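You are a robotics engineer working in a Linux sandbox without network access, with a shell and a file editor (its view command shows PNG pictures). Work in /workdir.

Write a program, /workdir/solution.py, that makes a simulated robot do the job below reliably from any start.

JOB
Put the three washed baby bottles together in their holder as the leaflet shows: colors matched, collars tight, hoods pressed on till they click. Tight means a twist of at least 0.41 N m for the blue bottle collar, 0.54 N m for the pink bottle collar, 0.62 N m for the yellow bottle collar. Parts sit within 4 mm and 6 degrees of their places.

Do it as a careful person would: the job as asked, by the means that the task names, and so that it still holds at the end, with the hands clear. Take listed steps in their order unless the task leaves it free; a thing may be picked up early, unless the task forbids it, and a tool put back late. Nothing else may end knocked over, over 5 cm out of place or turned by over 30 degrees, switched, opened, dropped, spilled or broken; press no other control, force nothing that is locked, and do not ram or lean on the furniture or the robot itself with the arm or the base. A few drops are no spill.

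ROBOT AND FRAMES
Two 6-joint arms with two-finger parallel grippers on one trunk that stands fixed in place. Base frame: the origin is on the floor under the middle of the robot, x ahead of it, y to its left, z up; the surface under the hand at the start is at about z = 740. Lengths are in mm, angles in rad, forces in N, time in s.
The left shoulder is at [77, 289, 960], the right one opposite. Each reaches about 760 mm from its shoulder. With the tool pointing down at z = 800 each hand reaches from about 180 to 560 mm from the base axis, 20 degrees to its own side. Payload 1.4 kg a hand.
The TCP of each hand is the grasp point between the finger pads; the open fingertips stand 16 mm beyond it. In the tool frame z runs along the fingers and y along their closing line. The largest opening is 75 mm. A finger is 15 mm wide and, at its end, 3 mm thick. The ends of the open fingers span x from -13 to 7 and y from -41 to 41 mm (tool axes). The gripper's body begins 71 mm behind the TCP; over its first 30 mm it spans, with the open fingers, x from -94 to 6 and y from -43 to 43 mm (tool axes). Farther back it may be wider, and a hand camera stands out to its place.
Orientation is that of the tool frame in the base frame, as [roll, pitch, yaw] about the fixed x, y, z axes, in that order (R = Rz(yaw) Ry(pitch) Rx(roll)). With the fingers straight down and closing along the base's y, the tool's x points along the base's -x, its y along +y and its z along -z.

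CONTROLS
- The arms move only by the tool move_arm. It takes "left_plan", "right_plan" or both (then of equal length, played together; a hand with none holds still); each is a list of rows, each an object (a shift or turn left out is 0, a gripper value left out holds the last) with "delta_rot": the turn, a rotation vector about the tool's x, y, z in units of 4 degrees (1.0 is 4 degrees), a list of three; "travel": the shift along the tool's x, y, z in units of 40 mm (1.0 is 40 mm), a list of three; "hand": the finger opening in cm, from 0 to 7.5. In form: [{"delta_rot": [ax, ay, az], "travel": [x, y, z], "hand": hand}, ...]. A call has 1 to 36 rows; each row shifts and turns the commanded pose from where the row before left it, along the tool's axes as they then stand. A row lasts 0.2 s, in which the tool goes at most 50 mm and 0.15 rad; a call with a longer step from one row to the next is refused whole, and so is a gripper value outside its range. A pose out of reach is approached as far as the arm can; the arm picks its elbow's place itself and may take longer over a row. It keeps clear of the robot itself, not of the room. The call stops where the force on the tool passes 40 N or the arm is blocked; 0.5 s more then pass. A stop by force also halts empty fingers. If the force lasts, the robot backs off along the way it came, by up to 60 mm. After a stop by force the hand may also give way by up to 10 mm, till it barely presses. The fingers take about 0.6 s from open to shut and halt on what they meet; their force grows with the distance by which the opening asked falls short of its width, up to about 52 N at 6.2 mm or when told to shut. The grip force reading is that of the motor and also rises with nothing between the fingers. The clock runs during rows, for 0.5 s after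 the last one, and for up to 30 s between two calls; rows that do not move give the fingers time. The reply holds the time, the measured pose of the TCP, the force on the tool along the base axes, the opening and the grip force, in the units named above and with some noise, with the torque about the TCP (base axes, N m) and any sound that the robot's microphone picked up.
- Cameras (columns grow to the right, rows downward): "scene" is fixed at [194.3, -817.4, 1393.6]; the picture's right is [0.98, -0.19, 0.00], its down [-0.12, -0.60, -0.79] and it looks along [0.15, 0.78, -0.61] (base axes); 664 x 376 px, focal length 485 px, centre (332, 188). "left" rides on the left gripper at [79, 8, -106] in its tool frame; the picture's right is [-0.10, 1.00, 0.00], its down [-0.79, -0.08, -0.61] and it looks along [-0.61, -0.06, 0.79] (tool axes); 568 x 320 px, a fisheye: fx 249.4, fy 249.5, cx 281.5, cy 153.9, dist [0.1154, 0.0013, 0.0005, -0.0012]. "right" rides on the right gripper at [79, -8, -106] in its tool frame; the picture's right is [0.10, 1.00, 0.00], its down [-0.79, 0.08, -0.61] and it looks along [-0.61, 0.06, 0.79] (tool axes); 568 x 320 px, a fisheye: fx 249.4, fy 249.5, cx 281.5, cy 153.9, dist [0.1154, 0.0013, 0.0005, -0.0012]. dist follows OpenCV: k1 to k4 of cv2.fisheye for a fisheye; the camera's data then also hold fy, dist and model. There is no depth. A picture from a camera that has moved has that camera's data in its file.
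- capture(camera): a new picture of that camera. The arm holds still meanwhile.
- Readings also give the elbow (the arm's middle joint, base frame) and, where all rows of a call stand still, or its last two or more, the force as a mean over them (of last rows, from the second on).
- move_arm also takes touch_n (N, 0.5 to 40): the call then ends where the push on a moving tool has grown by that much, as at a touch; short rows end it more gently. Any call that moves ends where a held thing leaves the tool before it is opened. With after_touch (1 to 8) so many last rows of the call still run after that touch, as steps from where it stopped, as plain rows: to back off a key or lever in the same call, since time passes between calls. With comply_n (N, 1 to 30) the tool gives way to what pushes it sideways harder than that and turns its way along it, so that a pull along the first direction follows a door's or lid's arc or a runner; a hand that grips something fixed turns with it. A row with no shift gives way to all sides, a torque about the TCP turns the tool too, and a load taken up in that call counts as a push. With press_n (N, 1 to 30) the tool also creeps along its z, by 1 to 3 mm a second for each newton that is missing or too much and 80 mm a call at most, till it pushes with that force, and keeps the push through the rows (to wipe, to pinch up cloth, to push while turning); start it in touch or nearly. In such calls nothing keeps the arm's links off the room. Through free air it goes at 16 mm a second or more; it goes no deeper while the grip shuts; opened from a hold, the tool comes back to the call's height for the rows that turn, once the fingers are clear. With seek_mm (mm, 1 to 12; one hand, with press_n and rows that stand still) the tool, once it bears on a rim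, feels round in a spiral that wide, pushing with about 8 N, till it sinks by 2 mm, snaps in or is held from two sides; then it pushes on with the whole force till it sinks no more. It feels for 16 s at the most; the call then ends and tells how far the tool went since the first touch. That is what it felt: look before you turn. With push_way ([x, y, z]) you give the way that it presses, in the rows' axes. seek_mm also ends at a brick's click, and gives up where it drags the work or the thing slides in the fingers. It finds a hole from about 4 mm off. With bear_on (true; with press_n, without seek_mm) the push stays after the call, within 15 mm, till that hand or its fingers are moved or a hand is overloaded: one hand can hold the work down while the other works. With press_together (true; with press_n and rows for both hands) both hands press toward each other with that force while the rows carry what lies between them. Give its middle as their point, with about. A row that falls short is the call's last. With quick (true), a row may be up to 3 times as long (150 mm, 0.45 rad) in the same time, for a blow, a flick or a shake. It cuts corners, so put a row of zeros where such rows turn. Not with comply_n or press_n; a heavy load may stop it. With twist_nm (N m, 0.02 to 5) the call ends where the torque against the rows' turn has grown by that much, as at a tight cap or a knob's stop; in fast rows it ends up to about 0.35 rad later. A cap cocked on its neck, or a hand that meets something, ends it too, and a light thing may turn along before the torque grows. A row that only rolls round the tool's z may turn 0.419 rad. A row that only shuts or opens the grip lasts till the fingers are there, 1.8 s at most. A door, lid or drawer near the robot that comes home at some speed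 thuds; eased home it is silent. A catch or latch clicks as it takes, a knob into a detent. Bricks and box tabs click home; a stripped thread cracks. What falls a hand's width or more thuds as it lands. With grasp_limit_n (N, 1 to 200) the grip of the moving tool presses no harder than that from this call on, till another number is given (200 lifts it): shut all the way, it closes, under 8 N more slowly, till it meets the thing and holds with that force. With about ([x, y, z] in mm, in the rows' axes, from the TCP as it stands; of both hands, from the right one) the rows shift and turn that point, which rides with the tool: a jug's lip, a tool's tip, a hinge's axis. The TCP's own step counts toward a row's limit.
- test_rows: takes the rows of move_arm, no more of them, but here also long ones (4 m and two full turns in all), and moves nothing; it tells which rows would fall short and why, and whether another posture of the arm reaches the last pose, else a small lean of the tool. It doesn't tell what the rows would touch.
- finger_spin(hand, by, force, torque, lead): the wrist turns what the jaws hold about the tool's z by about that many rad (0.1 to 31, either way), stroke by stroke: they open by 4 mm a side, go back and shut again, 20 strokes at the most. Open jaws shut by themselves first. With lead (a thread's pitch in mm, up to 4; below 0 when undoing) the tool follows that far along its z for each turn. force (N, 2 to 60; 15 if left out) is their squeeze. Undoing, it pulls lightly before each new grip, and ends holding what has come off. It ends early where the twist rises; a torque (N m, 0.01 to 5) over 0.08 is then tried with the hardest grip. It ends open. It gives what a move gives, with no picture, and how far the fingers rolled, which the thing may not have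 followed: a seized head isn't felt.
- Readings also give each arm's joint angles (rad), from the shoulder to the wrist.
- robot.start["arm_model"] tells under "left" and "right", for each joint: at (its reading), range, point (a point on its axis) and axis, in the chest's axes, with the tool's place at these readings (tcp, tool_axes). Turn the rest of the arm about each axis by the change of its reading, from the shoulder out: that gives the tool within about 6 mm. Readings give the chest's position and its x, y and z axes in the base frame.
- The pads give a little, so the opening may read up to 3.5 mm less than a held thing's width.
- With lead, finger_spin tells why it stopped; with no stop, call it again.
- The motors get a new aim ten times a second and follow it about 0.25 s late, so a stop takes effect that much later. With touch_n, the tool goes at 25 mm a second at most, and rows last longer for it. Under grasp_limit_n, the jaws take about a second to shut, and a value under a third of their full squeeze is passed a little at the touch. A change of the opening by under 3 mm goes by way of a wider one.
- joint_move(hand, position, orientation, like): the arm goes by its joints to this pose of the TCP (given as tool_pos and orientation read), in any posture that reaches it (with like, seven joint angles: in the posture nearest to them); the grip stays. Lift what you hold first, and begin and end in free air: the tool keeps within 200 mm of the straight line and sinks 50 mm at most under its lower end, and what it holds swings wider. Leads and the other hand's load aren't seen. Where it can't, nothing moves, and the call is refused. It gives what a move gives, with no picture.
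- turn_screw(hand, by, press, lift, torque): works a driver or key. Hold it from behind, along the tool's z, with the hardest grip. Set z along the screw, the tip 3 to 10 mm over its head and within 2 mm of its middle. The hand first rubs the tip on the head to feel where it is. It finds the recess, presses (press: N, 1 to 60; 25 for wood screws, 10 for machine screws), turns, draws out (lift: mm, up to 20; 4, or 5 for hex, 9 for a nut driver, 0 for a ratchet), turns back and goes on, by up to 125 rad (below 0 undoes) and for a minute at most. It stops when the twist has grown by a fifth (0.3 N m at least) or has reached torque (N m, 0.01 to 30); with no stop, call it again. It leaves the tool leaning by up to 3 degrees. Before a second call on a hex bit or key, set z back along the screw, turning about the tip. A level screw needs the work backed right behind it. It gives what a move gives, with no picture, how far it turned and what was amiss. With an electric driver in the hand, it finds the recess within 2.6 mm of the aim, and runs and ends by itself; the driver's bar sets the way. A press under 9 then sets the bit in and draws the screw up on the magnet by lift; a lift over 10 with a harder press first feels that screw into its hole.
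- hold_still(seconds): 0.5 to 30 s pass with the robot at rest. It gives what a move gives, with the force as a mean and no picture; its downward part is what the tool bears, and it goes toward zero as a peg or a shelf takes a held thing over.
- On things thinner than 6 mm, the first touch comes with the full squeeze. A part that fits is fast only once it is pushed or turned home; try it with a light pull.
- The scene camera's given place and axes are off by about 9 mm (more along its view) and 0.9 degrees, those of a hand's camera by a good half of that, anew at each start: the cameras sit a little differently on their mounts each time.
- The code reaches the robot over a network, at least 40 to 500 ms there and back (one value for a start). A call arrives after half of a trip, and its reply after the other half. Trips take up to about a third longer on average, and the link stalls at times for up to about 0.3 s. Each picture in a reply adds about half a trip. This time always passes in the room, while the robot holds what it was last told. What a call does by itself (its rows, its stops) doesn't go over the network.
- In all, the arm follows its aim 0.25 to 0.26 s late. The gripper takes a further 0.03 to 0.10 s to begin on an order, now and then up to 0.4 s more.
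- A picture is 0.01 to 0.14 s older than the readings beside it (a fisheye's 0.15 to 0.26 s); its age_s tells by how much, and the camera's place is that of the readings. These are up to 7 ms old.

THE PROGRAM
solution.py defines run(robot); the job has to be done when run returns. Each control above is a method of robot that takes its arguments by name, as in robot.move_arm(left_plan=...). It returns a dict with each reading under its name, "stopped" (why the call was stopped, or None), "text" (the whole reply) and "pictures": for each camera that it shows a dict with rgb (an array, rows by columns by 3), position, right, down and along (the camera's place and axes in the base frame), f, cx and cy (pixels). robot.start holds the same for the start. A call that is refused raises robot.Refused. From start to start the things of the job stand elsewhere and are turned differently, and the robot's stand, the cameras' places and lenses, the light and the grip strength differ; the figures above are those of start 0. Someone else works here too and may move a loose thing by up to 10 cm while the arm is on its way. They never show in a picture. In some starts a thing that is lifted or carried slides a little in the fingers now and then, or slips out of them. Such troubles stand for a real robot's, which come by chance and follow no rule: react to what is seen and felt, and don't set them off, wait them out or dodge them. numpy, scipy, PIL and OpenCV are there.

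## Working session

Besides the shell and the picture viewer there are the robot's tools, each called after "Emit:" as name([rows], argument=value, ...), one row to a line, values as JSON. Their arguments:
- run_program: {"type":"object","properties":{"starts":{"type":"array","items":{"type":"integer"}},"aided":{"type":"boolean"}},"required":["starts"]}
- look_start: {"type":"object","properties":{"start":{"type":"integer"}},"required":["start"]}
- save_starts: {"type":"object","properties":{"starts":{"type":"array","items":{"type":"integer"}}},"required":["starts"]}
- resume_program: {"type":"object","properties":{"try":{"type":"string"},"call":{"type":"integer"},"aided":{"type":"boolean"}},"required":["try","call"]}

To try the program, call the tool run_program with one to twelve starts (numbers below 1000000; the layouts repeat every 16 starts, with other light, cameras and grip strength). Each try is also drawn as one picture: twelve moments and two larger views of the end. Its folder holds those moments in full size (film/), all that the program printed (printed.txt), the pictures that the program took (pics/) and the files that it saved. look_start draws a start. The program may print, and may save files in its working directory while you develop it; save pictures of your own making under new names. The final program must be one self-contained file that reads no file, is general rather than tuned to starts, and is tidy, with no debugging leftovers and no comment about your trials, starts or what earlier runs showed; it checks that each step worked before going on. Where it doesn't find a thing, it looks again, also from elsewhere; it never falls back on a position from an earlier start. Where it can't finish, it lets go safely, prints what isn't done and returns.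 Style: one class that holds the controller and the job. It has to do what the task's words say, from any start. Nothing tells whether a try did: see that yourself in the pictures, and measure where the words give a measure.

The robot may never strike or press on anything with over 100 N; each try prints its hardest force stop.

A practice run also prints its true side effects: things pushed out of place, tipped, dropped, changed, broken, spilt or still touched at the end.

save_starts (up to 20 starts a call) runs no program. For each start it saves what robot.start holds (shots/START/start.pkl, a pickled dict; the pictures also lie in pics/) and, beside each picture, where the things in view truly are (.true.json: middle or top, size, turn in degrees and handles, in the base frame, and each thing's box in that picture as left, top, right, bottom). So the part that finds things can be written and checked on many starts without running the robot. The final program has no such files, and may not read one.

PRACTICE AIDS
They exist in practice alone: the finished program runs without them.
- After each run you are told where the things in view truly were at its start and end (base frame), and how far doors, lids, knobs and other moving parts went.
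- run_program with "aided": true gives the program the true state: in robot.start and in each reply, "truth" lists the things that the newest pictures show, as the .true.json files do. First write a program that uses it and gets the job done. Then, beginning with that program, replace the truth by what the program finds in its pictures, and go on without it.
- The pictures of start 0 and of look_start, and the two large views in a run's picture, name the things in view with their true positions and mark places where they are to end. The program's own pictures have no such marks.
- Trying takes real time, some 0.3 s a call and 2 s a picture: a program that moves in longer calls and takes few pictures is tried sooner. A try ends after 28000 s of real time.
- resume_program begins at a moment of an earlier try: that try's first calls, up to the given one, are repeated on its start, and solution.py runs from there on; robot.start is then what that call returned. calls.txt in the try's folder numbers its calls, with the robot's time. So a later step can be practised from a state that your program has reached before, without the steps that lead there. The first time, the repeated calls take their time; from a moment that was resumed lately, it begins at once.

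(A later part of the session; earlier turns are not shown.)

View /workdir/view/a.png

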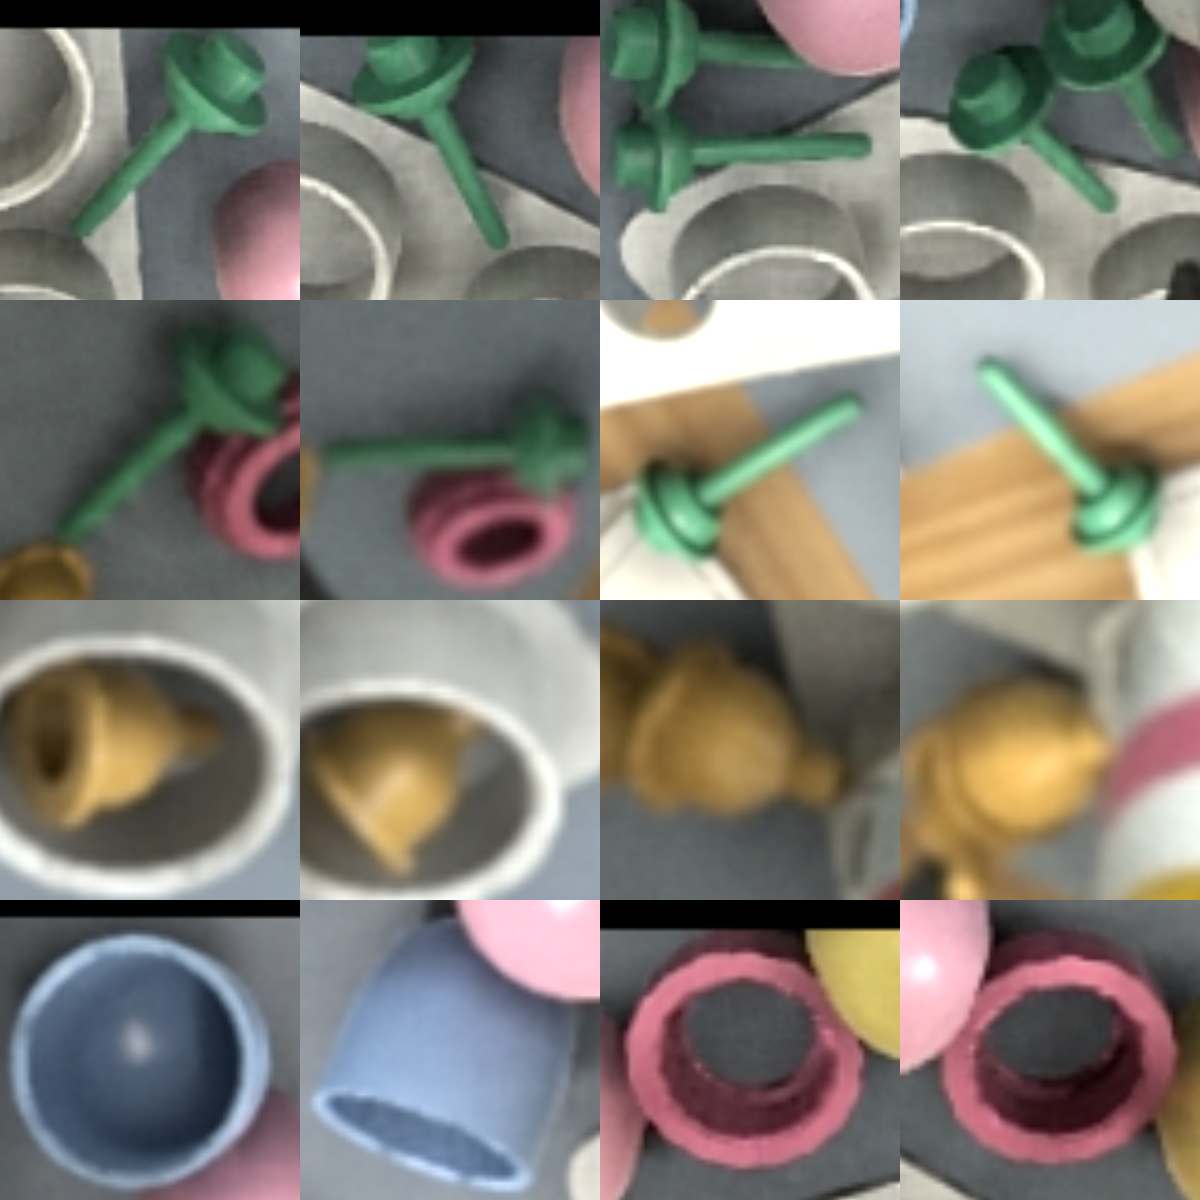

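```bash
cd /workdir; ls; ls src keep tools; wc -l src/*.py; diff -r src keep/src_032
```

```text
keep
pics
runs
shots
solution.py
src
start0
tools
view
keep:
solution_032.py
src_032

src:
__pycache__
a_const.py
a_head.py
a_init.py
b_kin.py
c_motion.py
d_pictures.py
e_parts.py
f_search.py
g_plan.py
h_handle.py
i_job.py
main.py

tools:
__pycache__
att.py
ba.py
bias.py
build.py
cal.py
calls.py
dev.py
dropdata.py
drops.py
ed.py
evalfit.py
evalplan.py
evalsearch.py
fake.py
fit.py
lag.py
lib.py
montage.py
movedata.py
plot.py
shots.py
show.py
stiff.py
traced.py
world.py
wrapper.py
    77 src/a_const.py
   130 src/a_head.py
    50 src/a_init.py
   114 src/b_kin.py
   135 src/c_motion.py
   133 src/d_pictures.py
   246 src/e_parts.py
   205 src/f_search.py
   162 src/g_plan.py
   303 src/h_handle.py
   228 src/i_job.py
  1785 src/main.py
  3568 total
Binary files src/__pycache__/main.cpython-313.pyc and keep/src_032/__pycache__/main.cpython-313.pyc differ
diff -r src/d_pictures.py keep/src_032/d_pictures.py
75a76
>         """Which points the rack hides from eye, leaving aside those within it."""
79,80c80,81
<         planes = np.c_[np.vstack([np.eye(3), -np.eye(3)]), np.r_[size, size]]
<         return self.behind_planes(planes, apply(to_rack, eye), apply(to_rack, points))
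---
>         planes, points = np.c_[np.vstack([np.eye(3), -np.eye(3)]), np.r_[size, size]], apply(to_rack, points)
>         return self.behind_planes(planes, apply(to_rack, eye), points) & np.any(abs(points) > size, 1)
diff -r src/main.py keep/src_032/main.py
579a580
>         """Which points the rack hides from eye, leaving aside those within it."""
583,584c584,585
<         planes = np.c_[np.vstack([np.eye(3), -np.eye(3)]), np.r_[size, size]]
<         return self.behind_planes(planes, apply(to_rack, eye), apply(to_rack, points))
---
>         planes, points = np.c_[np.vstack([np.eye(3), -np.eye(3)]), np.r_[size, size]], apply(to_rack, points)
>         return self.behind_planes(planes, apply(to_rack, eye), points) & np.any(abs(points) > size, 1)
```

```bash
cd /workdir; cp solution.py tools/solution_drops.py; cp keep/solution_032.py solution.py; cat src/a_head.py src/a_const.py src/a_init.py
```

```text
"""Puts three baby bottles together in their holder, guided by the two hand cameras.

Lengths are in mm and angles in rad. A pose is a 4 x 4 matrix in the table's frame; a part's pose
has its origin at the middle of its foot and its z along the part's axis.
"""
from collections import Counter
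from contextlib import suppress
from itertools import combinations, cycle, product
from types import SimpleNamespace

import cv2
import numpy as np
from numpy.linalg import inv, norm
from scipy.ndimage import gaussian_filter1d
from scipy.spatial.transform import Rotation

HANDS = ("left", "right")
SIDE = {"left": 1, "right": -1}
OTHER = {"left": "right", "right": "left"}
JOINTS = [0, 1, 3, 4, 5, 6]
EX, EY, EZ = np.eye(3)
TABLE = 740.0

# Per joint: N m for each rad that it trails its command; how far it trails by friction, how much
# more for each N m that it bears, and how far that load pulls it down.
STIFFNESS = np.array([80.0, 80, 80, 10, 10, 10])
FRICTION = np.array([4, 3.1, 6.8, 7.1, 6.2, 5.9]) / 1000
FRICTION_BY_LOAD = np.array([0, 1.37, 0.43, 0, 6.8, 0]) / 1000
DROOP = np.array([0, 0.38, 0.25, 0.85, 2.6, 0]) / 1000
GEAR_PLAY = 0.003
STRAIGHT_ELBOW = 0.24
LINK_WEIGHTS = np.array([0.0, 12, 9, 4.5, 4, 6])

# An arm's errors: shift and turn of its base; per joint an offset, a sag per N m and the play of
# its gear; shift and turn of the camera on its mount. Expected values and their spreads.
ERROR_MEAN = np.r_[np.zeros(12), np.radians([0, 0.05, 0.04, 0.5, 1, 0, -0.15, -0.03, 0, 0, -0.07, -0.04]),
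                   np.zeros(6)]
ERROR_SPREAD = np.r_[15, 10, 8, np.radians([0.7, 1, 0.5, 0.3, 0.6, 0.6, 3, 1.5, 3]),
                     np.radians([0.001, 0.03, 0.03, 0.4, 0.5, 0.3, 0.05, 0.04, 0.03, 0.04, 0.05, 0.05]),
                     5, 5, 5, np.radians([0.4, 0.4, 0.4])]
HOME_ERROR = np.array([2.0, 8, 3])
JITTER = np.radians([0.05, 0.02, 0.02, 0.035, 0.04, 0.04])

# Where the right hand looks from (x, y, z, heading, tilt, lean to the side); the left mirrors it.
SURVEY = [(300, -330, 940, -0.3, -0.25, 0), (430, -280, 930, -0.8, 0.3, 0.2), (570, -340, 925, -0.1, 0.55, 0),
          (500, -400, 930, 1.1, 0.45, 0), (480, -220, 930, 1.5, 0.35, -0.2), (590, -170, 925, 0.3, 0.7, 0),
          (450, -120, 930, 0.1, 0.2, 0.25), (310, -130, 950, 1.0, 0.0, 0), (340, -200, 980, 0.0, -0.05, -0.2),
          (320, -400, 980, 0.7, 0.3, 0)]

#CONSTANTS


def unit(v):
    v = np.asarray(v, float)
    return v / (norm(v, axis=-1, keepdims=True) + 1e-12)


def rot(vector):
    return Rotation.from_rotvec(vector).as_matrix()


def rotvec(matrix):
    return Rotation.from_matrix(matrix).as_rotvec()


def frame(axes, origin):
    pose = np.eye(4)
    pose[:3, :3], pose[:3, 3] = axes, origin
    return pose


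def apply(pose, points):
    return np.asarray(points, float) @ pose[:3, :3].T + pose[:3, 3]


def shifted(pose, by):
    return frame(pose[:3, :3], pose[:3, 3] + by)


def turned(pose, vector, about):
    axes = rot(vector)
    return frame(axes, about - axes @ about) @ pose


def hand_pose(position, heading, tilt):
    """Fingers down, closing line level, the tips leaning by tilt toward heading."""
    return frame(rot(heading * EZ) @ rot(-tilt * EY) @ np.diag([-1.0, 1, -1]), position)


def blend(a, b, share):
    return frame(rot(share * rotvec(b[:3, :3] @ a[:3, :3].T)) @ a[:3, :3], (a + share * (b - a))[:3, 3])


def between(a, b, step, turn):
    """Poses after a, up to and including b, that start and end gently."""
    count = np.ceil(1.3 * max(norm((b - a)[:3, 3]) / step, norm(rotvec(b[:3, :3] @ a[:3, :3].T)) / turn, 0.1))
    even = np.arange(1, count + 1) / count
    return [blend(a, b, share) for share in even - 0.1 * np.sin(2 * np.pi * even)]


def nudge(twist):
    return frame(rot(twist[3:]), twist[:3])


def displaced(pose, twist):
    """The pose shifted, and turned about its own origin, along the axes that it is given in."""
    return frame(rot(twist[3:]) @ pose[:3, :3], pose[:3, 3] + twist[:3])


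def leaning(a, b):
    """The least turn that takes direction a to direction b."""
    return unit(np.cross(a, b)) * np.arctan2(norm(np.cross(a, b)), a @ b)


def raised(pose, height):
    return shifted(pose, height * EZ)


def carry(lever):
    """Maps a body's small shift and turn at one point to those at a point that lies lever farther."""
    matrix = np.eye(6)
    matrix[:3, 3:] = np.cross(np.eye(3), lever).T
    return matrix


def both(axes):
    return np.kron(np.eye(2), axes)


#HELPERS
# Half sections of the round parts: radius, height, and whether that corner shows as a line.
PROFILES = {
    "cup": [(0, 0, 0), (30, 0, 0), (31.4, 35.6, 1), (26.7, 34, 1), (27, 6, 0), (0, 6, 0)],
    "bottle": [(0, 0, 0), (25.5, 0, 0), (26, 55, 1), (26, 72, 1), (26, 77, 0), (21.8, 84.3, 0), (17.4, 93, 0),
               (17.4, 104.6, 1), (15.6, 104.6, 1), (15, 93, 0), (0, 93, 0)],
    "vent": [(0, 0, 0), (3.7, 0, 0), (3.7, 62, 0), (17, 62, 0), (17, 65, 1), (8.5, 65, 0), (8.5, 75, 1), (0, 75, 0)],
    "nipple": [(0, 0, 0), (17.1, 0, 0), (17.3, 2, 0), (13.6, 3, 0), (14, 12, 0), (11.7, 18, 0), (4.2, 24, 0),
               (5.2, 27, 0), (5.4, 31.7, 0), (4.1, 36, 0), (0, 37, 0)],
    "collar": [(20, 0, 0), (24.5, 0, 0), (24.7, 13, 1), (21, 13, 0), (21.5, 19.7, 1), (14, 19.7, 1), (14.5, 18.5, 0),
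               (20, 18, 0)],
    "hood": [(0, 0, 0), (24.4, 0, 0), (24.6, 23, 0), (21.8, 39.3, 0), (15.4, 45.1, 0), (8.2, 47.4, 0), (0, 48, 0)],
}
CUP_PITCH = 88.0

# Convex bodies of a hand in the tool's frame as rows (a, b, c, d) of a x + b y + c z <= d; the
# finger is the one on the +y side, with the gripper shut.
FINGER_PLANES = np.array([[0, -1, 0, 0], [0, 0.96, 0.28, 7.4], [1, 0, 0, 8], [-0.81, 0, 0.58, 15.8],
                          [0, 0, 1, 15], [0, 0, -1, 75]])
BODY_PLANES = np.array([[1, 0, 0, 8], [-1, 0, 0, 90], [0, 1, 0, 50], [0, -1, 0, 50], [0, 0, 1, -62],
                        [0, 0, -1, 220]])

# Brightness and two colour contrasts from red, green and blue.
OPPONENTS = np.float32([[1 / 3, 1.2, 0.7], [1 / 3, -1.2, 0.7], [1 / 3, 0, -1.4]])

COLOURS = ("blue", "pink", "yellow")
HUES = {"blue": (215, 16), "pink": (337, 24), "yellow": (48, 10), "amber": (39, 6), "green": (152, 18)}

WANTED = ([(kind, colour) for kind in ("bottle", "collar", "hood") for colour in COLOURS]
          + 3 * [("vent", "green"), ("nipple", "amber")])

# Per kind: points of its surface (radius toward the eye, height, 1 where it has the part's colour);
# the least and the usual saturation; how well its outline usually matches; its foot over the table.
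SPOTS = {"bottle": [(26, 63, 1), (26, 40, 0), (20, 87, 0)], "collar": [(23, 10, 1), (-18, 19, 1), (0, 45, 0)],
         "hood": [(24, 12, 1), (22, 30, 1), (0, 38, 1)], "nipple": [(12, 8, 1), (0, 14, 1), (0, 55, 0)],
         "vent": [(5, 71, 1), (12, 65, 1)]}
SATURATION = {"bottle": (0.22, 0.42), "collar": (0.22, 0.42), "hood": (0.1, 0.23), "nipple": (0.38, 0.54),
              "vent": (0.22, 0.42)}
USUAL_MATCH = {"bottle": 0.62, "collar": 0.85, "hood": 0.85, "nipple": 0.7, "vent": 0.55, "cup": 0.7}
STAND = {"vent": 12.0}
WORK_AREA = np.array([[150.0, -540], [820, 480]])

# Height of a part's foot over that of its cup or bottle: clear of all below it, the most at which
# it can be in, where it comes to rest, and home.
HEIGHTS = {"bottle": (36, 10, 6, 6), "vent": (105, 46, 43, 43), "nipple": (118, 112, 108, 108),
           "collar": (145, 102.5, 100, 94), "hood": (145, 111.7, 110.5, 108)}

# The way in, as offset along the hand's heading, height and tilt. A cap is hooked over what it
# covers with its near side low, drawn against it and then levelled, which centres it.
WAYS_IN = {"bottle": [(-1, 41, 0), (-1, 22, 0), (-0.5, 4.5, 0)],
           "vent": [(-1, 54, 0), (-1, 46, 0), (-0.5, 42, 0)],
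           "nipple": [(-4.5, 124, 0.2), (-4.5, 116, 0.2), (3, 114, 0.2), (1, 110, 0), (-0.7, 107, 0)],
           "collar": [(-4, 116, 0.17), (-4, 108, 0.17), (3, 102.5, 0.17), (1.5, 101, 0), (-0.7, 99, 0)],
           "hood": [(-4.5, 121, 0.19), (-4.5, 112.5, 0.19), (3, 111.5, 0.19), (1.5, 110.5, 0), (-0.7, 109.5, 0)]}
TIGHT = {"blue": 0.41, "pink": 0.54, "yellow": 0.62}

# Per kind: the fingers' lowest corner over the part's foot, how far beyond the TCP the part's axis
# passes, the opening to approach with, and the width when held.
GRASPS = {"bottle": (50.0, 0.0, 70.0, 51.0), "vent": (69.0, 9.0, 40.0, 16.3), "nipple": (7.5, 7.0, 50.0, 26.2),
          "collar": (2.5, 7.0, 68.0, 48.5), "hood": (5.0, 5.0, 68.0, 47.9)}
TILTS = (0.35, 0.5, 0.65, 0.78, 0.86, 0.94)
SWINGS = np.linspace(-1.54, 1.54, 23)

# Balls that fill a hand with its gripper shut (x, y, z, radius); the fingers' are on the +y side.
FINGER_BALLS = np.array([(-4, 1.5, 13, 2), (4, 1.5, 13, 2), (-15, 4, -2, 4), (3, 4, -2, 4), (-25, 6.5, -20, 6.5),
                         (1, 6.5, -20, 6.5), (-47, 11, -50, 11), (-24, 11, -50, 11), (-3, 11, -50, 11),
                         (-78, 12, -66, 12), (-42, 12, -66, 12), (-6, 12, -66, 12)])
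BODY_BALLS = np.array([(x, y, -79, 12) for x in (-77, -41, -5) for y in (-37, 0, 37)]
                      + [(-43, 0, z, 34) for z in (-115, -155, -195, -235)]
                      + [(20, 0, -120, 10), (55, 0, -120, 10), (88, 0, -117, 21)])

# Half length, half width and height of the things that are not round.
BLOCKS = {"holder": (128.0, 40.0, 8.0), "rack": (85.0, 32.0, 74.0)}
ROBOT_STAND = [[-50, 0, 0, 200, 600, 0, 925], [-50, 0, 0, 222, 420, 0, 848]]
CRUISE = 865.0
PARKING = (283.0, 418.0, 1000.0)
TWIST_PLACE = np.array([370.0, 0, 888])
MOST_MISHAPS = 20
class Unfinished(Exception):
    """A step of the job that could not be done."""


class Mishap(Exception):
    """Something went otherwise than planned; the step is worth another try."""


class Thing(SimpleNamespace):
    """A record that equals only itself."""
    __eq__, __ne__, __hash__ = object.__eq__, object.__ne__, object.__hash__


class BottleAssembler:
    """Controller and job. One Kalman filter holds the arms' errors and the poses of all parts."""

    def __init__(self, robot):
        self.robot = robot
        self.reading = robot.start
        self.mean, self.cov = np.zeros(0), np.zeros((0, 0))
        self.arms = {hand: self.make_arm(hand) for hand in HANDS}
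        self.jitters = cycle([self.add_unknowns(np.zeros(6), JITTER) for _ in range(2 * len(SURVEY) + 4)])
        self.shapes = {kind: self.make_shape(kind) for kind in PROFILES}
        self.parts, self.stands, self.surroundings, self.lost = [], [], [], []
        self.wanted, self.cups = Counter(WANTED), {}
        self.holder = self.rack = self.ground = self.doubt = None
        self.shaken = self.cleared = self.checked = False
        self.clicks = 0

    # ---------------------------------------------------------------- filter

    def add_unknowns(self, mean, spread):
        size = len(self.mean)
        self.mean = np.r_[self.mean, mean]
        self.cov = np.pad(self.cov, (0, len(mean)))
        self.cov[size:, size:] = np.diag(np.square(spread))
        return np.arange(size, len(self.mean))

    def forget(self, unknowns, spread):
        self.cov[unknowns], self.cov[:, unknowns], self.mean[unknowns] = 0, 0, 0
        self.cov[unknowns, unknowns] = np.square(spread)

    def learn(self, slope, surprise, noise):
        """Takes in a measurement that exceeds its prediction by surprise."""
        shared = self.cov @ slope.T
        gain = shared @ inv(slope @ shared + noise)
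        self.mean = self.mean + gain @ surprise
        self.cov = self.cov - gain @ shared.T
        self.cov = (self.cov + self.cov.T) / 2
```

```bash
cd /workdir; cat src/b_kin.py src/c_motion.py src/d_pictures.py
```

```text
    # ---------------------------------------------------------------- kinematics

    def make_arm(self, hand):
        """The arm's geometry with all joints at zero, and its state."""
        model, chest = self.reading["arm_model"][hand], np.array(self.reading["chest position"])
        pose, points, axes = np.eye(4), [], []
        for j in JOINTS:
            points.append(apply(pose, chest + model["point"][j]))
            axes.append(np.round(pose[:3, :3] @ model["axis"][j]))
            pose = pose @ turned(np.eye(4), -model["at"][j] * unit(model["axis"][j]), chest + model["point"][j])
        zero = pose @ frame(np.transpose(model["tool_axes"]), chest + model["tcp"])
        zero[:3, :3] = np.round(zero[:3, :3])
        points = np.array(points)
        points[:, 1] = points[0, 1]
        points[4] = points[5] = points[3] + (zero[2, 3] - points[3, 2]) * EZ
        arm = Thing(
            name=hand, side=SIDE[hand], points=points, axes=np.array(axes), zero=zero,
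            limits=np.array(model["range"])[JOINTS], wrist=apply(inv(zero), points[5]),
            errors=self.add_unknowns(ERROR_MEAN, ERROR_SPREAD), jitter=self.add_unknowns(np.zeros(6), JITTER),
            play=np.zeros(6), parked=False, gripped=None, opening=75.0, tilt=0.0, calls=0)
        arm.aim = self.read_pose(hand)
        arm.q = self.joints(arm, arm.aim)
        arm.mount = inv(arm.aim) @ self.read_camera(self.reading["pictures"][hand])
        tool, slope = self.true_tool(self.posture(arm))
        self.learn(slope[:3], (arm.aim - tool)[:3, 3], np.diag(np.square(HOME_ERROR)))
        return arm

    @staticmethod
    def chain(arm, q):
        """The tool's pose at joint angles q, and a point and the direction of each joint's axis."""
        axes, origin, points, lines = np.eye(3), np.zeros(3), [], []
        for point, line, turn in zip(arm.points, arm.axes, rot(arm.axes * q[:, None])):
            points.append(origin + axes @ point)
            lines.append(axes @ line)
            axes = axes @ turn
            origin = points[-1] - axes @ point
        return frame(axes, origin) @ arm.zero, np.array(points), np.array(lines)

    @staticmethod
    def joints(arm, pose):
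        """Joint angles that give the pose, elbow up; the arm is straight where the pose is too far."""
        wrist = apply(pose, arm.wrist) - arm.points[0]
        heading = np.arctan2(wrist[1], wrist[0])
        out = np.array([np.cos(heading), np.sin(heading), 0])
        x, z = pose[:3, 0], pose[:3, 2]
        pitch = np.arctan2(z @ out, z[2]) % (2 * np.pi)
        swing = np.arccos(np.clip(-arm.side * (z[1] * out[0] - z[0] * out[1]), -1, 1))
        level = out * np.cos(pitch) - EZ * np.sin(pitch)
        roll = arm.side * np.arctan2(pose[:3, 1] @ level, x @ level)
        shoulder, upper, fore, last = (complex(d[2], d[0]) for d in np.diff(arm.points[:5], axis=0))
        span = complex(wrist[2], wrist @ out) - shoulder - last * np.exp(1j * pitch)
        cosine = (abs(span) ** 2 - abs(upper) ** 2 - abs(fore) ** 2) / (2 * abs(upper) * abs(fore))
        elbow = np.arccos(np.clip(cosine, -1, 1)) - np.angle(fore / upper)
        lift = np.angle(span / (upper + fore * np.exp(1j * elbow)))
        return np.array([-arm.side * heading, lift, elbow, pitch - lift - elbow, swing, roll])

    def loads(self, arm, q):
        """Roughly the torque of the arm's own weight on each joint, in N m."""
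        tool, points, lines = self.chain(arm, q)
        centres = np.vstack([(points[:4] + points[1:5]) / 2, points[5], apply(tool, [-43, 0, -90])])
        weights = LINK_WEIGHTS[:, None]
        levers = np.cumsum((centres * weights)[::-1], 0)[::-1] - np.cumsum(weights[::-1], 0)[::-1] * points
        return (levers[:, 0] * lines[:, 1] - levers[:, 1] * lines[:, 0]) / 1000

    def base(self, arm):
        error = self.mean[arm.errors]
        return shifted(turned(np.eye(4), error[3:6], arm.points[0]), error[:3])

    def joint_errors(self, arm, loads, play, jitter):
        offset, sag, gear = self.mean[arm.errors[6:24]].reshape(3, 6)
        return offset + sag * loads + gear * play + self.mean[jitter]

    def posture(self, arm, q=None):
        q = arm.q if q is None else q
        return SimpleNamespace(arm=arm, q=q, loads=self.loads(arm, q), play=arm.play, jitter=arm.jitter)

    def true_tool(self, posture):
        """Where the tool truly is in a posture, and how its shift and turn depend on the unknowns."""
        arm, base = posture.arm, self.base(posture.arm)
        tool, points, lines = self.chain(
            arm, posture.q + self.joint_errors(arm, posture.loads, posture.play, posture.jitter))
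        by_joint = both(base[:3, :3]) @ np.vstack([np.cross(lines, tool[:3, 3] - points).T, lines.T])
        tool = base @ tool
        slope = np.zeros((6, len(self.mean)))
        slope[:, arm.errors[:24]] = np.hstack([
            carry(tool[:3, 3] - arm.points[0]), by_joint, by_joint * posture.loads, by_joint * posture.play])
        slope[:, posture.jitter] = by_joint
        return tool, slope

    def true_camera(self, posture):
        arm = posture.arm
        tool, slope = self.true_tool(posture)
        camera = tool @ arm.mount @ nudge(self.mean[arm.errors[24:]])
        slope = carry(camera[:3, 3] - tool[:3, 3]) @ slope
        slope[:, arm.errors[24:]] = both(camera[:3, :3])
        return camera, slope

    def tool(self, arm):
        return self.true_tool(self.posture(arm))[0]

    def solve(self, arm, goal):
        """The joint readings, gear play aside, at which the tool truly is at goal."""
        q = self.joints(arm, inv(self.base(arm)) @ goal)
        return q - self.joint_errors(arm, self.loads(arm, q - self.mean[arm.errors[6:12]]), 0, arm.jitter)

    def leeway(self, arm, goal):
        """How far the joints stay from their limits, the elbow from being straight and the hand from the shoulder."""
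        q = np.array([self.joints(arm, inv(self.base(arm)) @ goal) - self.mean[arm.errors[6:12]],
                      self.joints(arm, goal)])
        shoulder = apply(inv(goal), arm.points[0] + 30 * EZ)
        room = min((norm(shoulder - BODY_BALLS[:, :3], axis=1) - BODY_BALLS[:, 3]).min(), norm(shoulder) - 45)
        return min((q - arm.limits[:, 0]).min(), (arm.limits[:, 1] - q).min(),
                   (q[:, 2].min() - STRAIGHT_ELBOW - 0.17) / 2.4, (room - 85) / 300)

    # ---------------------------------------------------------------- motion

    def read(self, arm, name):
        return np.array(self.reading[f"{arm.name}_{name}"])

    def read_pose(self, hand):
        axes = Rotation.from_euler("xyz", self.reading[f"{hand}_orientation"]).as_matrix()
        return frame(axes, self.reading[f"{hand}_tool_pos"])

    def listen(self, reply):
        self.clicks += any(sound in str(reply.get("heard")) for sound in ("snap", "click"))
        return reply

    def take_reading(self, reply):
        self.reading = self.listen(reply)
        for arm in self.arms.values():
            q = self.joints(arm, self.read_pose(arm.name))
            arm.play = np.clip(arm.play + (q - arm.q) / GEAR_PLAY, -1, 1)
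            arm.q = q

    def rows_to(self, arm, steps):
        """The rows that lead through commanded poses; a number among them sets the opening."""
        rows = []
        for step in steps:
            if np.isscalar(step):
                rows.append({"hand": step / 10})
                continue
            shift, spin = step[:3, 3] - arm.aim[:3, 3], rotvec(arm.aim[:3, :3].T @ step[:3, :3])
            count = int(max(norm(shift) / 49, norm(spin) / 0.148)) + 1
            for i in range(count):
                axes = arm.aim[:3, :3] @ rot(spin * i / count)
                rows.append({"travel": (shift @ axes / count / 40).tolist(),
                             "delta_rot": (np.degrees(spin) / count / 4).tolist()})
            arm.aim = step
        return rows

    def send(self, aims):
        """Plays a list of commanded poses and openings for each hand."""
        plans = {hand: self.rows_to(self.arms[hand], steps) for hand, steps in aims.items()}
        length = max(map(len, plans.values()))
        for hand in plans:
            self.arms[hand].calls += 1
        for first in range(0, length, 36):
            self.take_reading(self.robot.move_arm(**{
                f"{hand}_plan": (rows + [{"travel": [0, 0, 0]}] * (length - len(rows)))[first:first + 36]
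                for hand, rows in plans.items()}))
            trouble = self.reading["stopped"] or next((key for key in self.reading if "out of reach" in key), None)
            if trouble:
                for hand in plans:
                    self.arms[hand].aim = self.read_pose(hand)
                    self.start_afresh(self.arms[hand])
                raise Mishap(trouble.split(";")[0])

    def start_afresh(self, arm):
        """Commands the hand to stay where it is; rows only add to the commanded pose, which drifts with each call."""
        aim = self.slack(arm)
        with suppress(self.robot.Refused):
            self.take_reading(self.robot.joint_move(
                hand=arm.name, position=aim[:3, 3].tolist(), like=self.read(arm, "joint angles").tolist(),
                orientation=Rotation.from_matrix(aim[:3, :3]).as_euler("xyz").tolist()))
            arm.aim, arm.calls = aim, 0

    def command(self, arm, q, way=0, strain=0):
        """The commanded pose that holds the joints at q, or brings them there from the given way."""
        loads = self.loads(arm, q)
        q = q + way * (FRICTION + FRICTION_BY_LOAD * abs(loads)) - DROOP * loads + strain
        return self.chain(arm, np.r_[q[:2], max(q[2], STRAIGHT_ELBOW + 0.14), q[3:]])[0]

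    def aims_along(self, arm, stations):
        """Commanded poses that take the tool through true poses in spite of friction and gear play."""
        gear = self.mean[arm.errors[18:24]]
        links, way, aims = arm.q + gear * arm.play, np.zeros(6), []
        for pose, push in stations:
            change = self.solve(arm, pose) - links
            tool, points, lines = self.chain(arm, links)
            by_joint = np.cross(lines, tool[:3, 3] - points).T
            idle = change * (abs(change) < [0, 0, 0, 0.005, 0.005, 0.005])
            change += np.r_[np.linalg.solve(by_joint[:, :3], by_joint @ idle), 0, 0, 0] - idle
            moves = abs(change) > 0.0005
            links, way = links + change * moves, np.where(moves, np.sign(change), way)
            aims.append(self.command(arm, links - gear * np.where(way, way, arm.play), way,
                                     -push * by_joint[2] / 1000 / STIFFNESS))
        return aims

    def paced(self, arm, path):
        """The path after its first pose, slowed where the links would not keep up with the motors."""
        offsets = [self.joints(arm, pose) - self.solve(arm, pose) for pose in path]
        counts = np.minimum(abs(np.diff(offsets, axis=0)).max(1) // 0.012 + 1, 12)
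        return [blend(a, b, share) for a, b, count in zip(path, path[1:], counts)
                for share in np.arange(1, count + 1) / count]

    def stations(self, arm, stages, step, turn):
        """A true pose and a downward push for each row; a stage is a pose, or a number that sets the push."""
        pose, push, rows = self.tool(arm), 0.0, []
        for stage in stages:
            if np.isscalar(stage):
                ramp = np.linspace(push, stage, int(abs(stage - push) / 5) + 2)
                rows, push = rows + [(pose, each) for each in np.r_[push, ramp]], stage
            else:
                leg = self.paced(arm, [pose] + between(pose, stage, step, turn))
                rows, pose = rows + [(each, push) for each in leg], stage
        return rows

    def move_hands(self, goals, step=40.0, turn=0.13, opening=None):
        """Takes each hand through its stages, after setting the opening if one is given."""
        aims, endings = {}, {}
        for hand, stages in goals.items():
            arm = self.arms[hand]
            stations = self.stations(arm, stages, step, turn)
            steps = self.aims_along(arm, stations)
            aims[hand] = [self.slack(arm), opening] * (opening is not None) + steps + steps[-1:] * (2 + (step > 20))
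            endings[hand] = self.solve(arm, stations[-1][0]) - self.solve(arm, stations[-3:][0][0])
        self.send(aims)
        for hand, last in endings.items():
            self.arms[hand].play = np.where(abs(last) > 0.01, np.sign(last), self.arms[hand].play)

    def move(self, arm, *stages, **manner):
        self.move_hands({arm.name: stages}, **manner)

    def settle(self, arm, goal):
        for _ in range(2):
            if norm((self.tool(arm) - goal)[:3, 3] * [1, 1, 0.8]) > 1.9:
                self.move(arm, goal, step=6)

    def slack(self, arm):
        """The commanded pose at which the hand stays where it is and presses on nothing."""
        return self.command(arm, arm.q)

    def grip(self, arm, opening):
        self.send({arm.name: [self.slack(arm), opening]})
        return float(self.read(arm, "gripper_width"))

    def let_go(self, arm):
        arm.gripped = None
        self.send({arm.name: [self.slack(arm)] * 3 + [arm.opening]})
    # ---------------------------------------------------------------- pictures

    @staticmethod
    def read_camera(picture):
        u, _, vt = np.linalg.svd(np.transpose([picture["right"], picture["down"], picture["along"]]))
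        return frame(u @ vt, picture["position"])

    def look(self, arm, unsteady=1):
        """A new picture from the hand's camera, with the postures of both arms; a hand in touch is less steady."""
        picture = self.listen(self.robot.capture(camera=arm.name))["pictures"][arm.name]
        arm.jitter = next(self.jitters)
        self.forget(arm.jitter, unsteady * JITTER)
        postures = {hand: self.posture(each) for hand, each in self.arms.items()}
        postures[arm.name] = self.posture(arm, self.joints(arm, self.read_camera(picture) @ inv(arm.mount)))
        image = np.ascontiguousarray(picture["rgb"], np.float32) / 255
        return SimpleNamespace(
            postures=postures, posture=postures[arm.name], image=image, grain=self.grain(image),
            openings={hand: float(self.read(each, "gripper_width")) for hand, each in self.arms.items()},
            focal=np.array([picture["f"], picture["fy"]]), centre=np.array([picture["cx"], picture["cy"]]),
            bend=np.r_[picture["dist"][::-1], 1])

    @staticmethod
    def grain(image):
        """The edges' direction at each pixel, as cosine and sine of twice its angle; 0 where there is none."""
        tone = cv2.GaussianBlur(np.sqrt(image), (0, 0), 0.7) @ OPPONENTS
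        dx, dy = (cv2.Sobel(tone, -1, *order, scale=1 / 8) for order in ((1, 0), (0, 1)))
        xx, yy, xy = (cv2.GaussianBlur(each.sum(2), (0, 0), 0.7) for each in (dx * dx, dy * dy, dx * dy))
        return np.dstack([xx - yy, 2 * xy]) / (xx + yy + np.float32(0.012 ** 2))[..., None]

    def camera(self, view):
        return self.true_camera(view.posture)[0]

    @staticmethod
    def project(view, camera, points):
        local = (points - camera[:3, 3]) @ camera[:3, :3]
        radius = np.hypot(local[..., 0], local[..., 1]) + 1e-9
        angle = np.minimum(np.arctan2(radius, local[..., 2]), 1.6)
        return view.centre + view.focal * local[..., :2] * (angle * np.polyval(view.bend, angle ** 2) / radius)[..., None]

    @staticmethod
    def rays(view, pixels):
        """Directions of pixels in the camera's frame."""
        flat = (pixels - view.centre) / view.focal
        angles = np.linspace(0, 1.5, 400)
        angle = np.interp(norm(flat, axis=-1), angles * np.polyval(view.bend, angles ** 2), angles)[..., None]
        return np.concatenate([unit(flat) * np.sin(angle), np.cos(angle)], -1)

    @staticmethod
    def sample(image, pixels):
        pixels = np.asarray(pixels, np.float32)
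        return cv2.remap(image, pixels[..., 0], pixels[..., 1], cv2.INTER_LINEAR, borderMode=cv2.BORDER_REPLICATE)

    @staticmethod
    def inside(view, pixels, border=4):
        return np.all((pixels > border) & (pixels < np.array(view.image.shape[1::-1]) - 1 - border), -1)

    @staticmethod
    def behind_planes(planes, eye, points):
        """Which points a convex body hides from eye, all in the body's frame."""
        rate = (points - eye) @ planes[:, :3].T
        crossing = (planes[:, 3] - planes[:, :3] @ eye) / np.where(rate == 0, 1e-9, rate)
        return np.where(rate < 0, crossing, 0).max(1, initial=0) < np.where(rate >= 0, crossing, 1).min(1, initial=1)

    def behind_hands(self, view, eye, points, margin=1.5):
        """Which points the fingers or the body of a hand hide from eye."""
        hidden = np.zeros(len(points), bool)
        for hand, posture in view.postures.items():
            to_tool = inv(self.true_tool(posture)[0])
            finger = FINGER_PLANES + np.outer(FINGER_PLANES[:, 1], [0, 0, 0, view.openings[hand] / 2])
            for planes in (finger, finger * [1, -1, 1, 1], BODY_PLANES):
                planes = planes + np.outer(planes[:, 1] ** 2 != 1, [0, 0, 0, margin])
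                hidden |= self.behind_planes(planes, apply(to_tool, eye), apply(to_tool, points))
        return hidden

    def behind_rack(self, eye, points):
        if not self.rack:
            return np.zeros(len(points), bool)
        size, to_rack = np.array(BLOCKS["rack"]) - 2, inv(self.pose(self.rack))
        planes = np.c_[np.vstack([np.eye(3), -np.eye(3)]), np.r_[size, size]]
        return self.behind_planes(planes, apply(to_rack, eye), apply(to_rack, points))

    # ---------------------------------------------------------------- calibration

    @staticmethod
    def survey_pose(arm, x, y, z, heading, tilt, lean):
        return hand_pose([x, -arm.side * y, z], -arm.side * heading, tilt) @ frame(rot(arm.side * lean * EX), 0)

    def survey(self):
        """Pictures of the work place from all sides, each hand on its own half."""
        views = []
        for station in SURVEY:
            with suppress(Mishap):
                self.move_hands({hand: [self.survey_pose(arm, *station)] for hand, arm in self.arms.items()})
            views += [self.look(arm) for arm in self.arms.values()]
        return views

    def features(self, view):
        grey = np.uint8(255 * cv2.cvtColor(view.image, cv2.COLOR_RGB2GRAY))
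        keys, marks = cv2.SIFT_create(1200, 3, 0.015, enable_precise_upscale=True).detectAndCompute(grey, None)
        rays, camera = self.rays(view, np.array([key.pt for key in keys])), self.camera(view)
        free = ~self.behind_hands(view, camera[:3, 3], apply(camera, 500 * rays), margin=8)
        return rays[free], np.sqrt(marks / marks.sum(1, keepdims=True))[free]

    def calibrate(self, views):
        """Finds the arms' errors for which the rays to features seen in two pictures meet."""
        features, pairs = [self.features(view) for view in views], []
        for i, j in combinations(range(len(views)), 2):
            unlike = 1 - features[i][1] @ features[j][1].T
            best = unlike.argmin(1)
            first, second = np.partition(unlike, 1, 1)[:, :2].T
            good = (first < 0.55 * second) & (unlike.argmin(0)[best] == np.arange(len(best)))
            if good.sum() >= 12:
                pairs.append((i, j, features[i][0][good], features[j][0][best[good]]))
        prior_mean, prior = self.mean.copy(), inv(self.cov)
        for scale in np.r_[np.geomspace(0.06, 0.002, 14), [0.002] * 6]:
            cameras, slopes = zip(*(self.true_camera(view.posture) for view in views))
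            weight, pull = np.zeros((6 * len(views),) * 2), np.zeros(6 * len(views))
            for i, j, u, v in pairs:
                u, v = u @ cameras[i][:3, :3].T, v @ cameras[j][:3, :3].T
                span = cameras[j][:3, 3] - cameras[i][:3, 3]
                normal, by_u, by_v = np.cross(u, v), np.cross(v, span), np.cross(span, u)
                size = np.sqrt((by_u ** 2 + by_v ** 2).sum(1))[:, None]
                miss = normal @ span / size[:, 0]
                by_span = normal / size - np.outer(miss, span) / (span @ span)
                slope = np.hstack([-by_span, np.cross(u, by_u) / size, by_span, np.cross(v, by_v) / size])
                trust = slope.T / (scale * (1 + (miss / scale) ** 2)) ** 2 / (1 + len(miss) / 150)
                index = np.r_[6 * i:6 * i + 6, 6 * j:6 * j + 6]
                weight[np.ix_(index, index)] += trust @ slope
                pull[index] -= trust @ miss
            slopes = np.vstack(slopes)
            self.cov = inv(prior + slopes.T @ weight @ slopes)
            self.mean = self.mean + self.cov @ (slopes.T @ pull + prior @ (prior_mean - self.mean))
```

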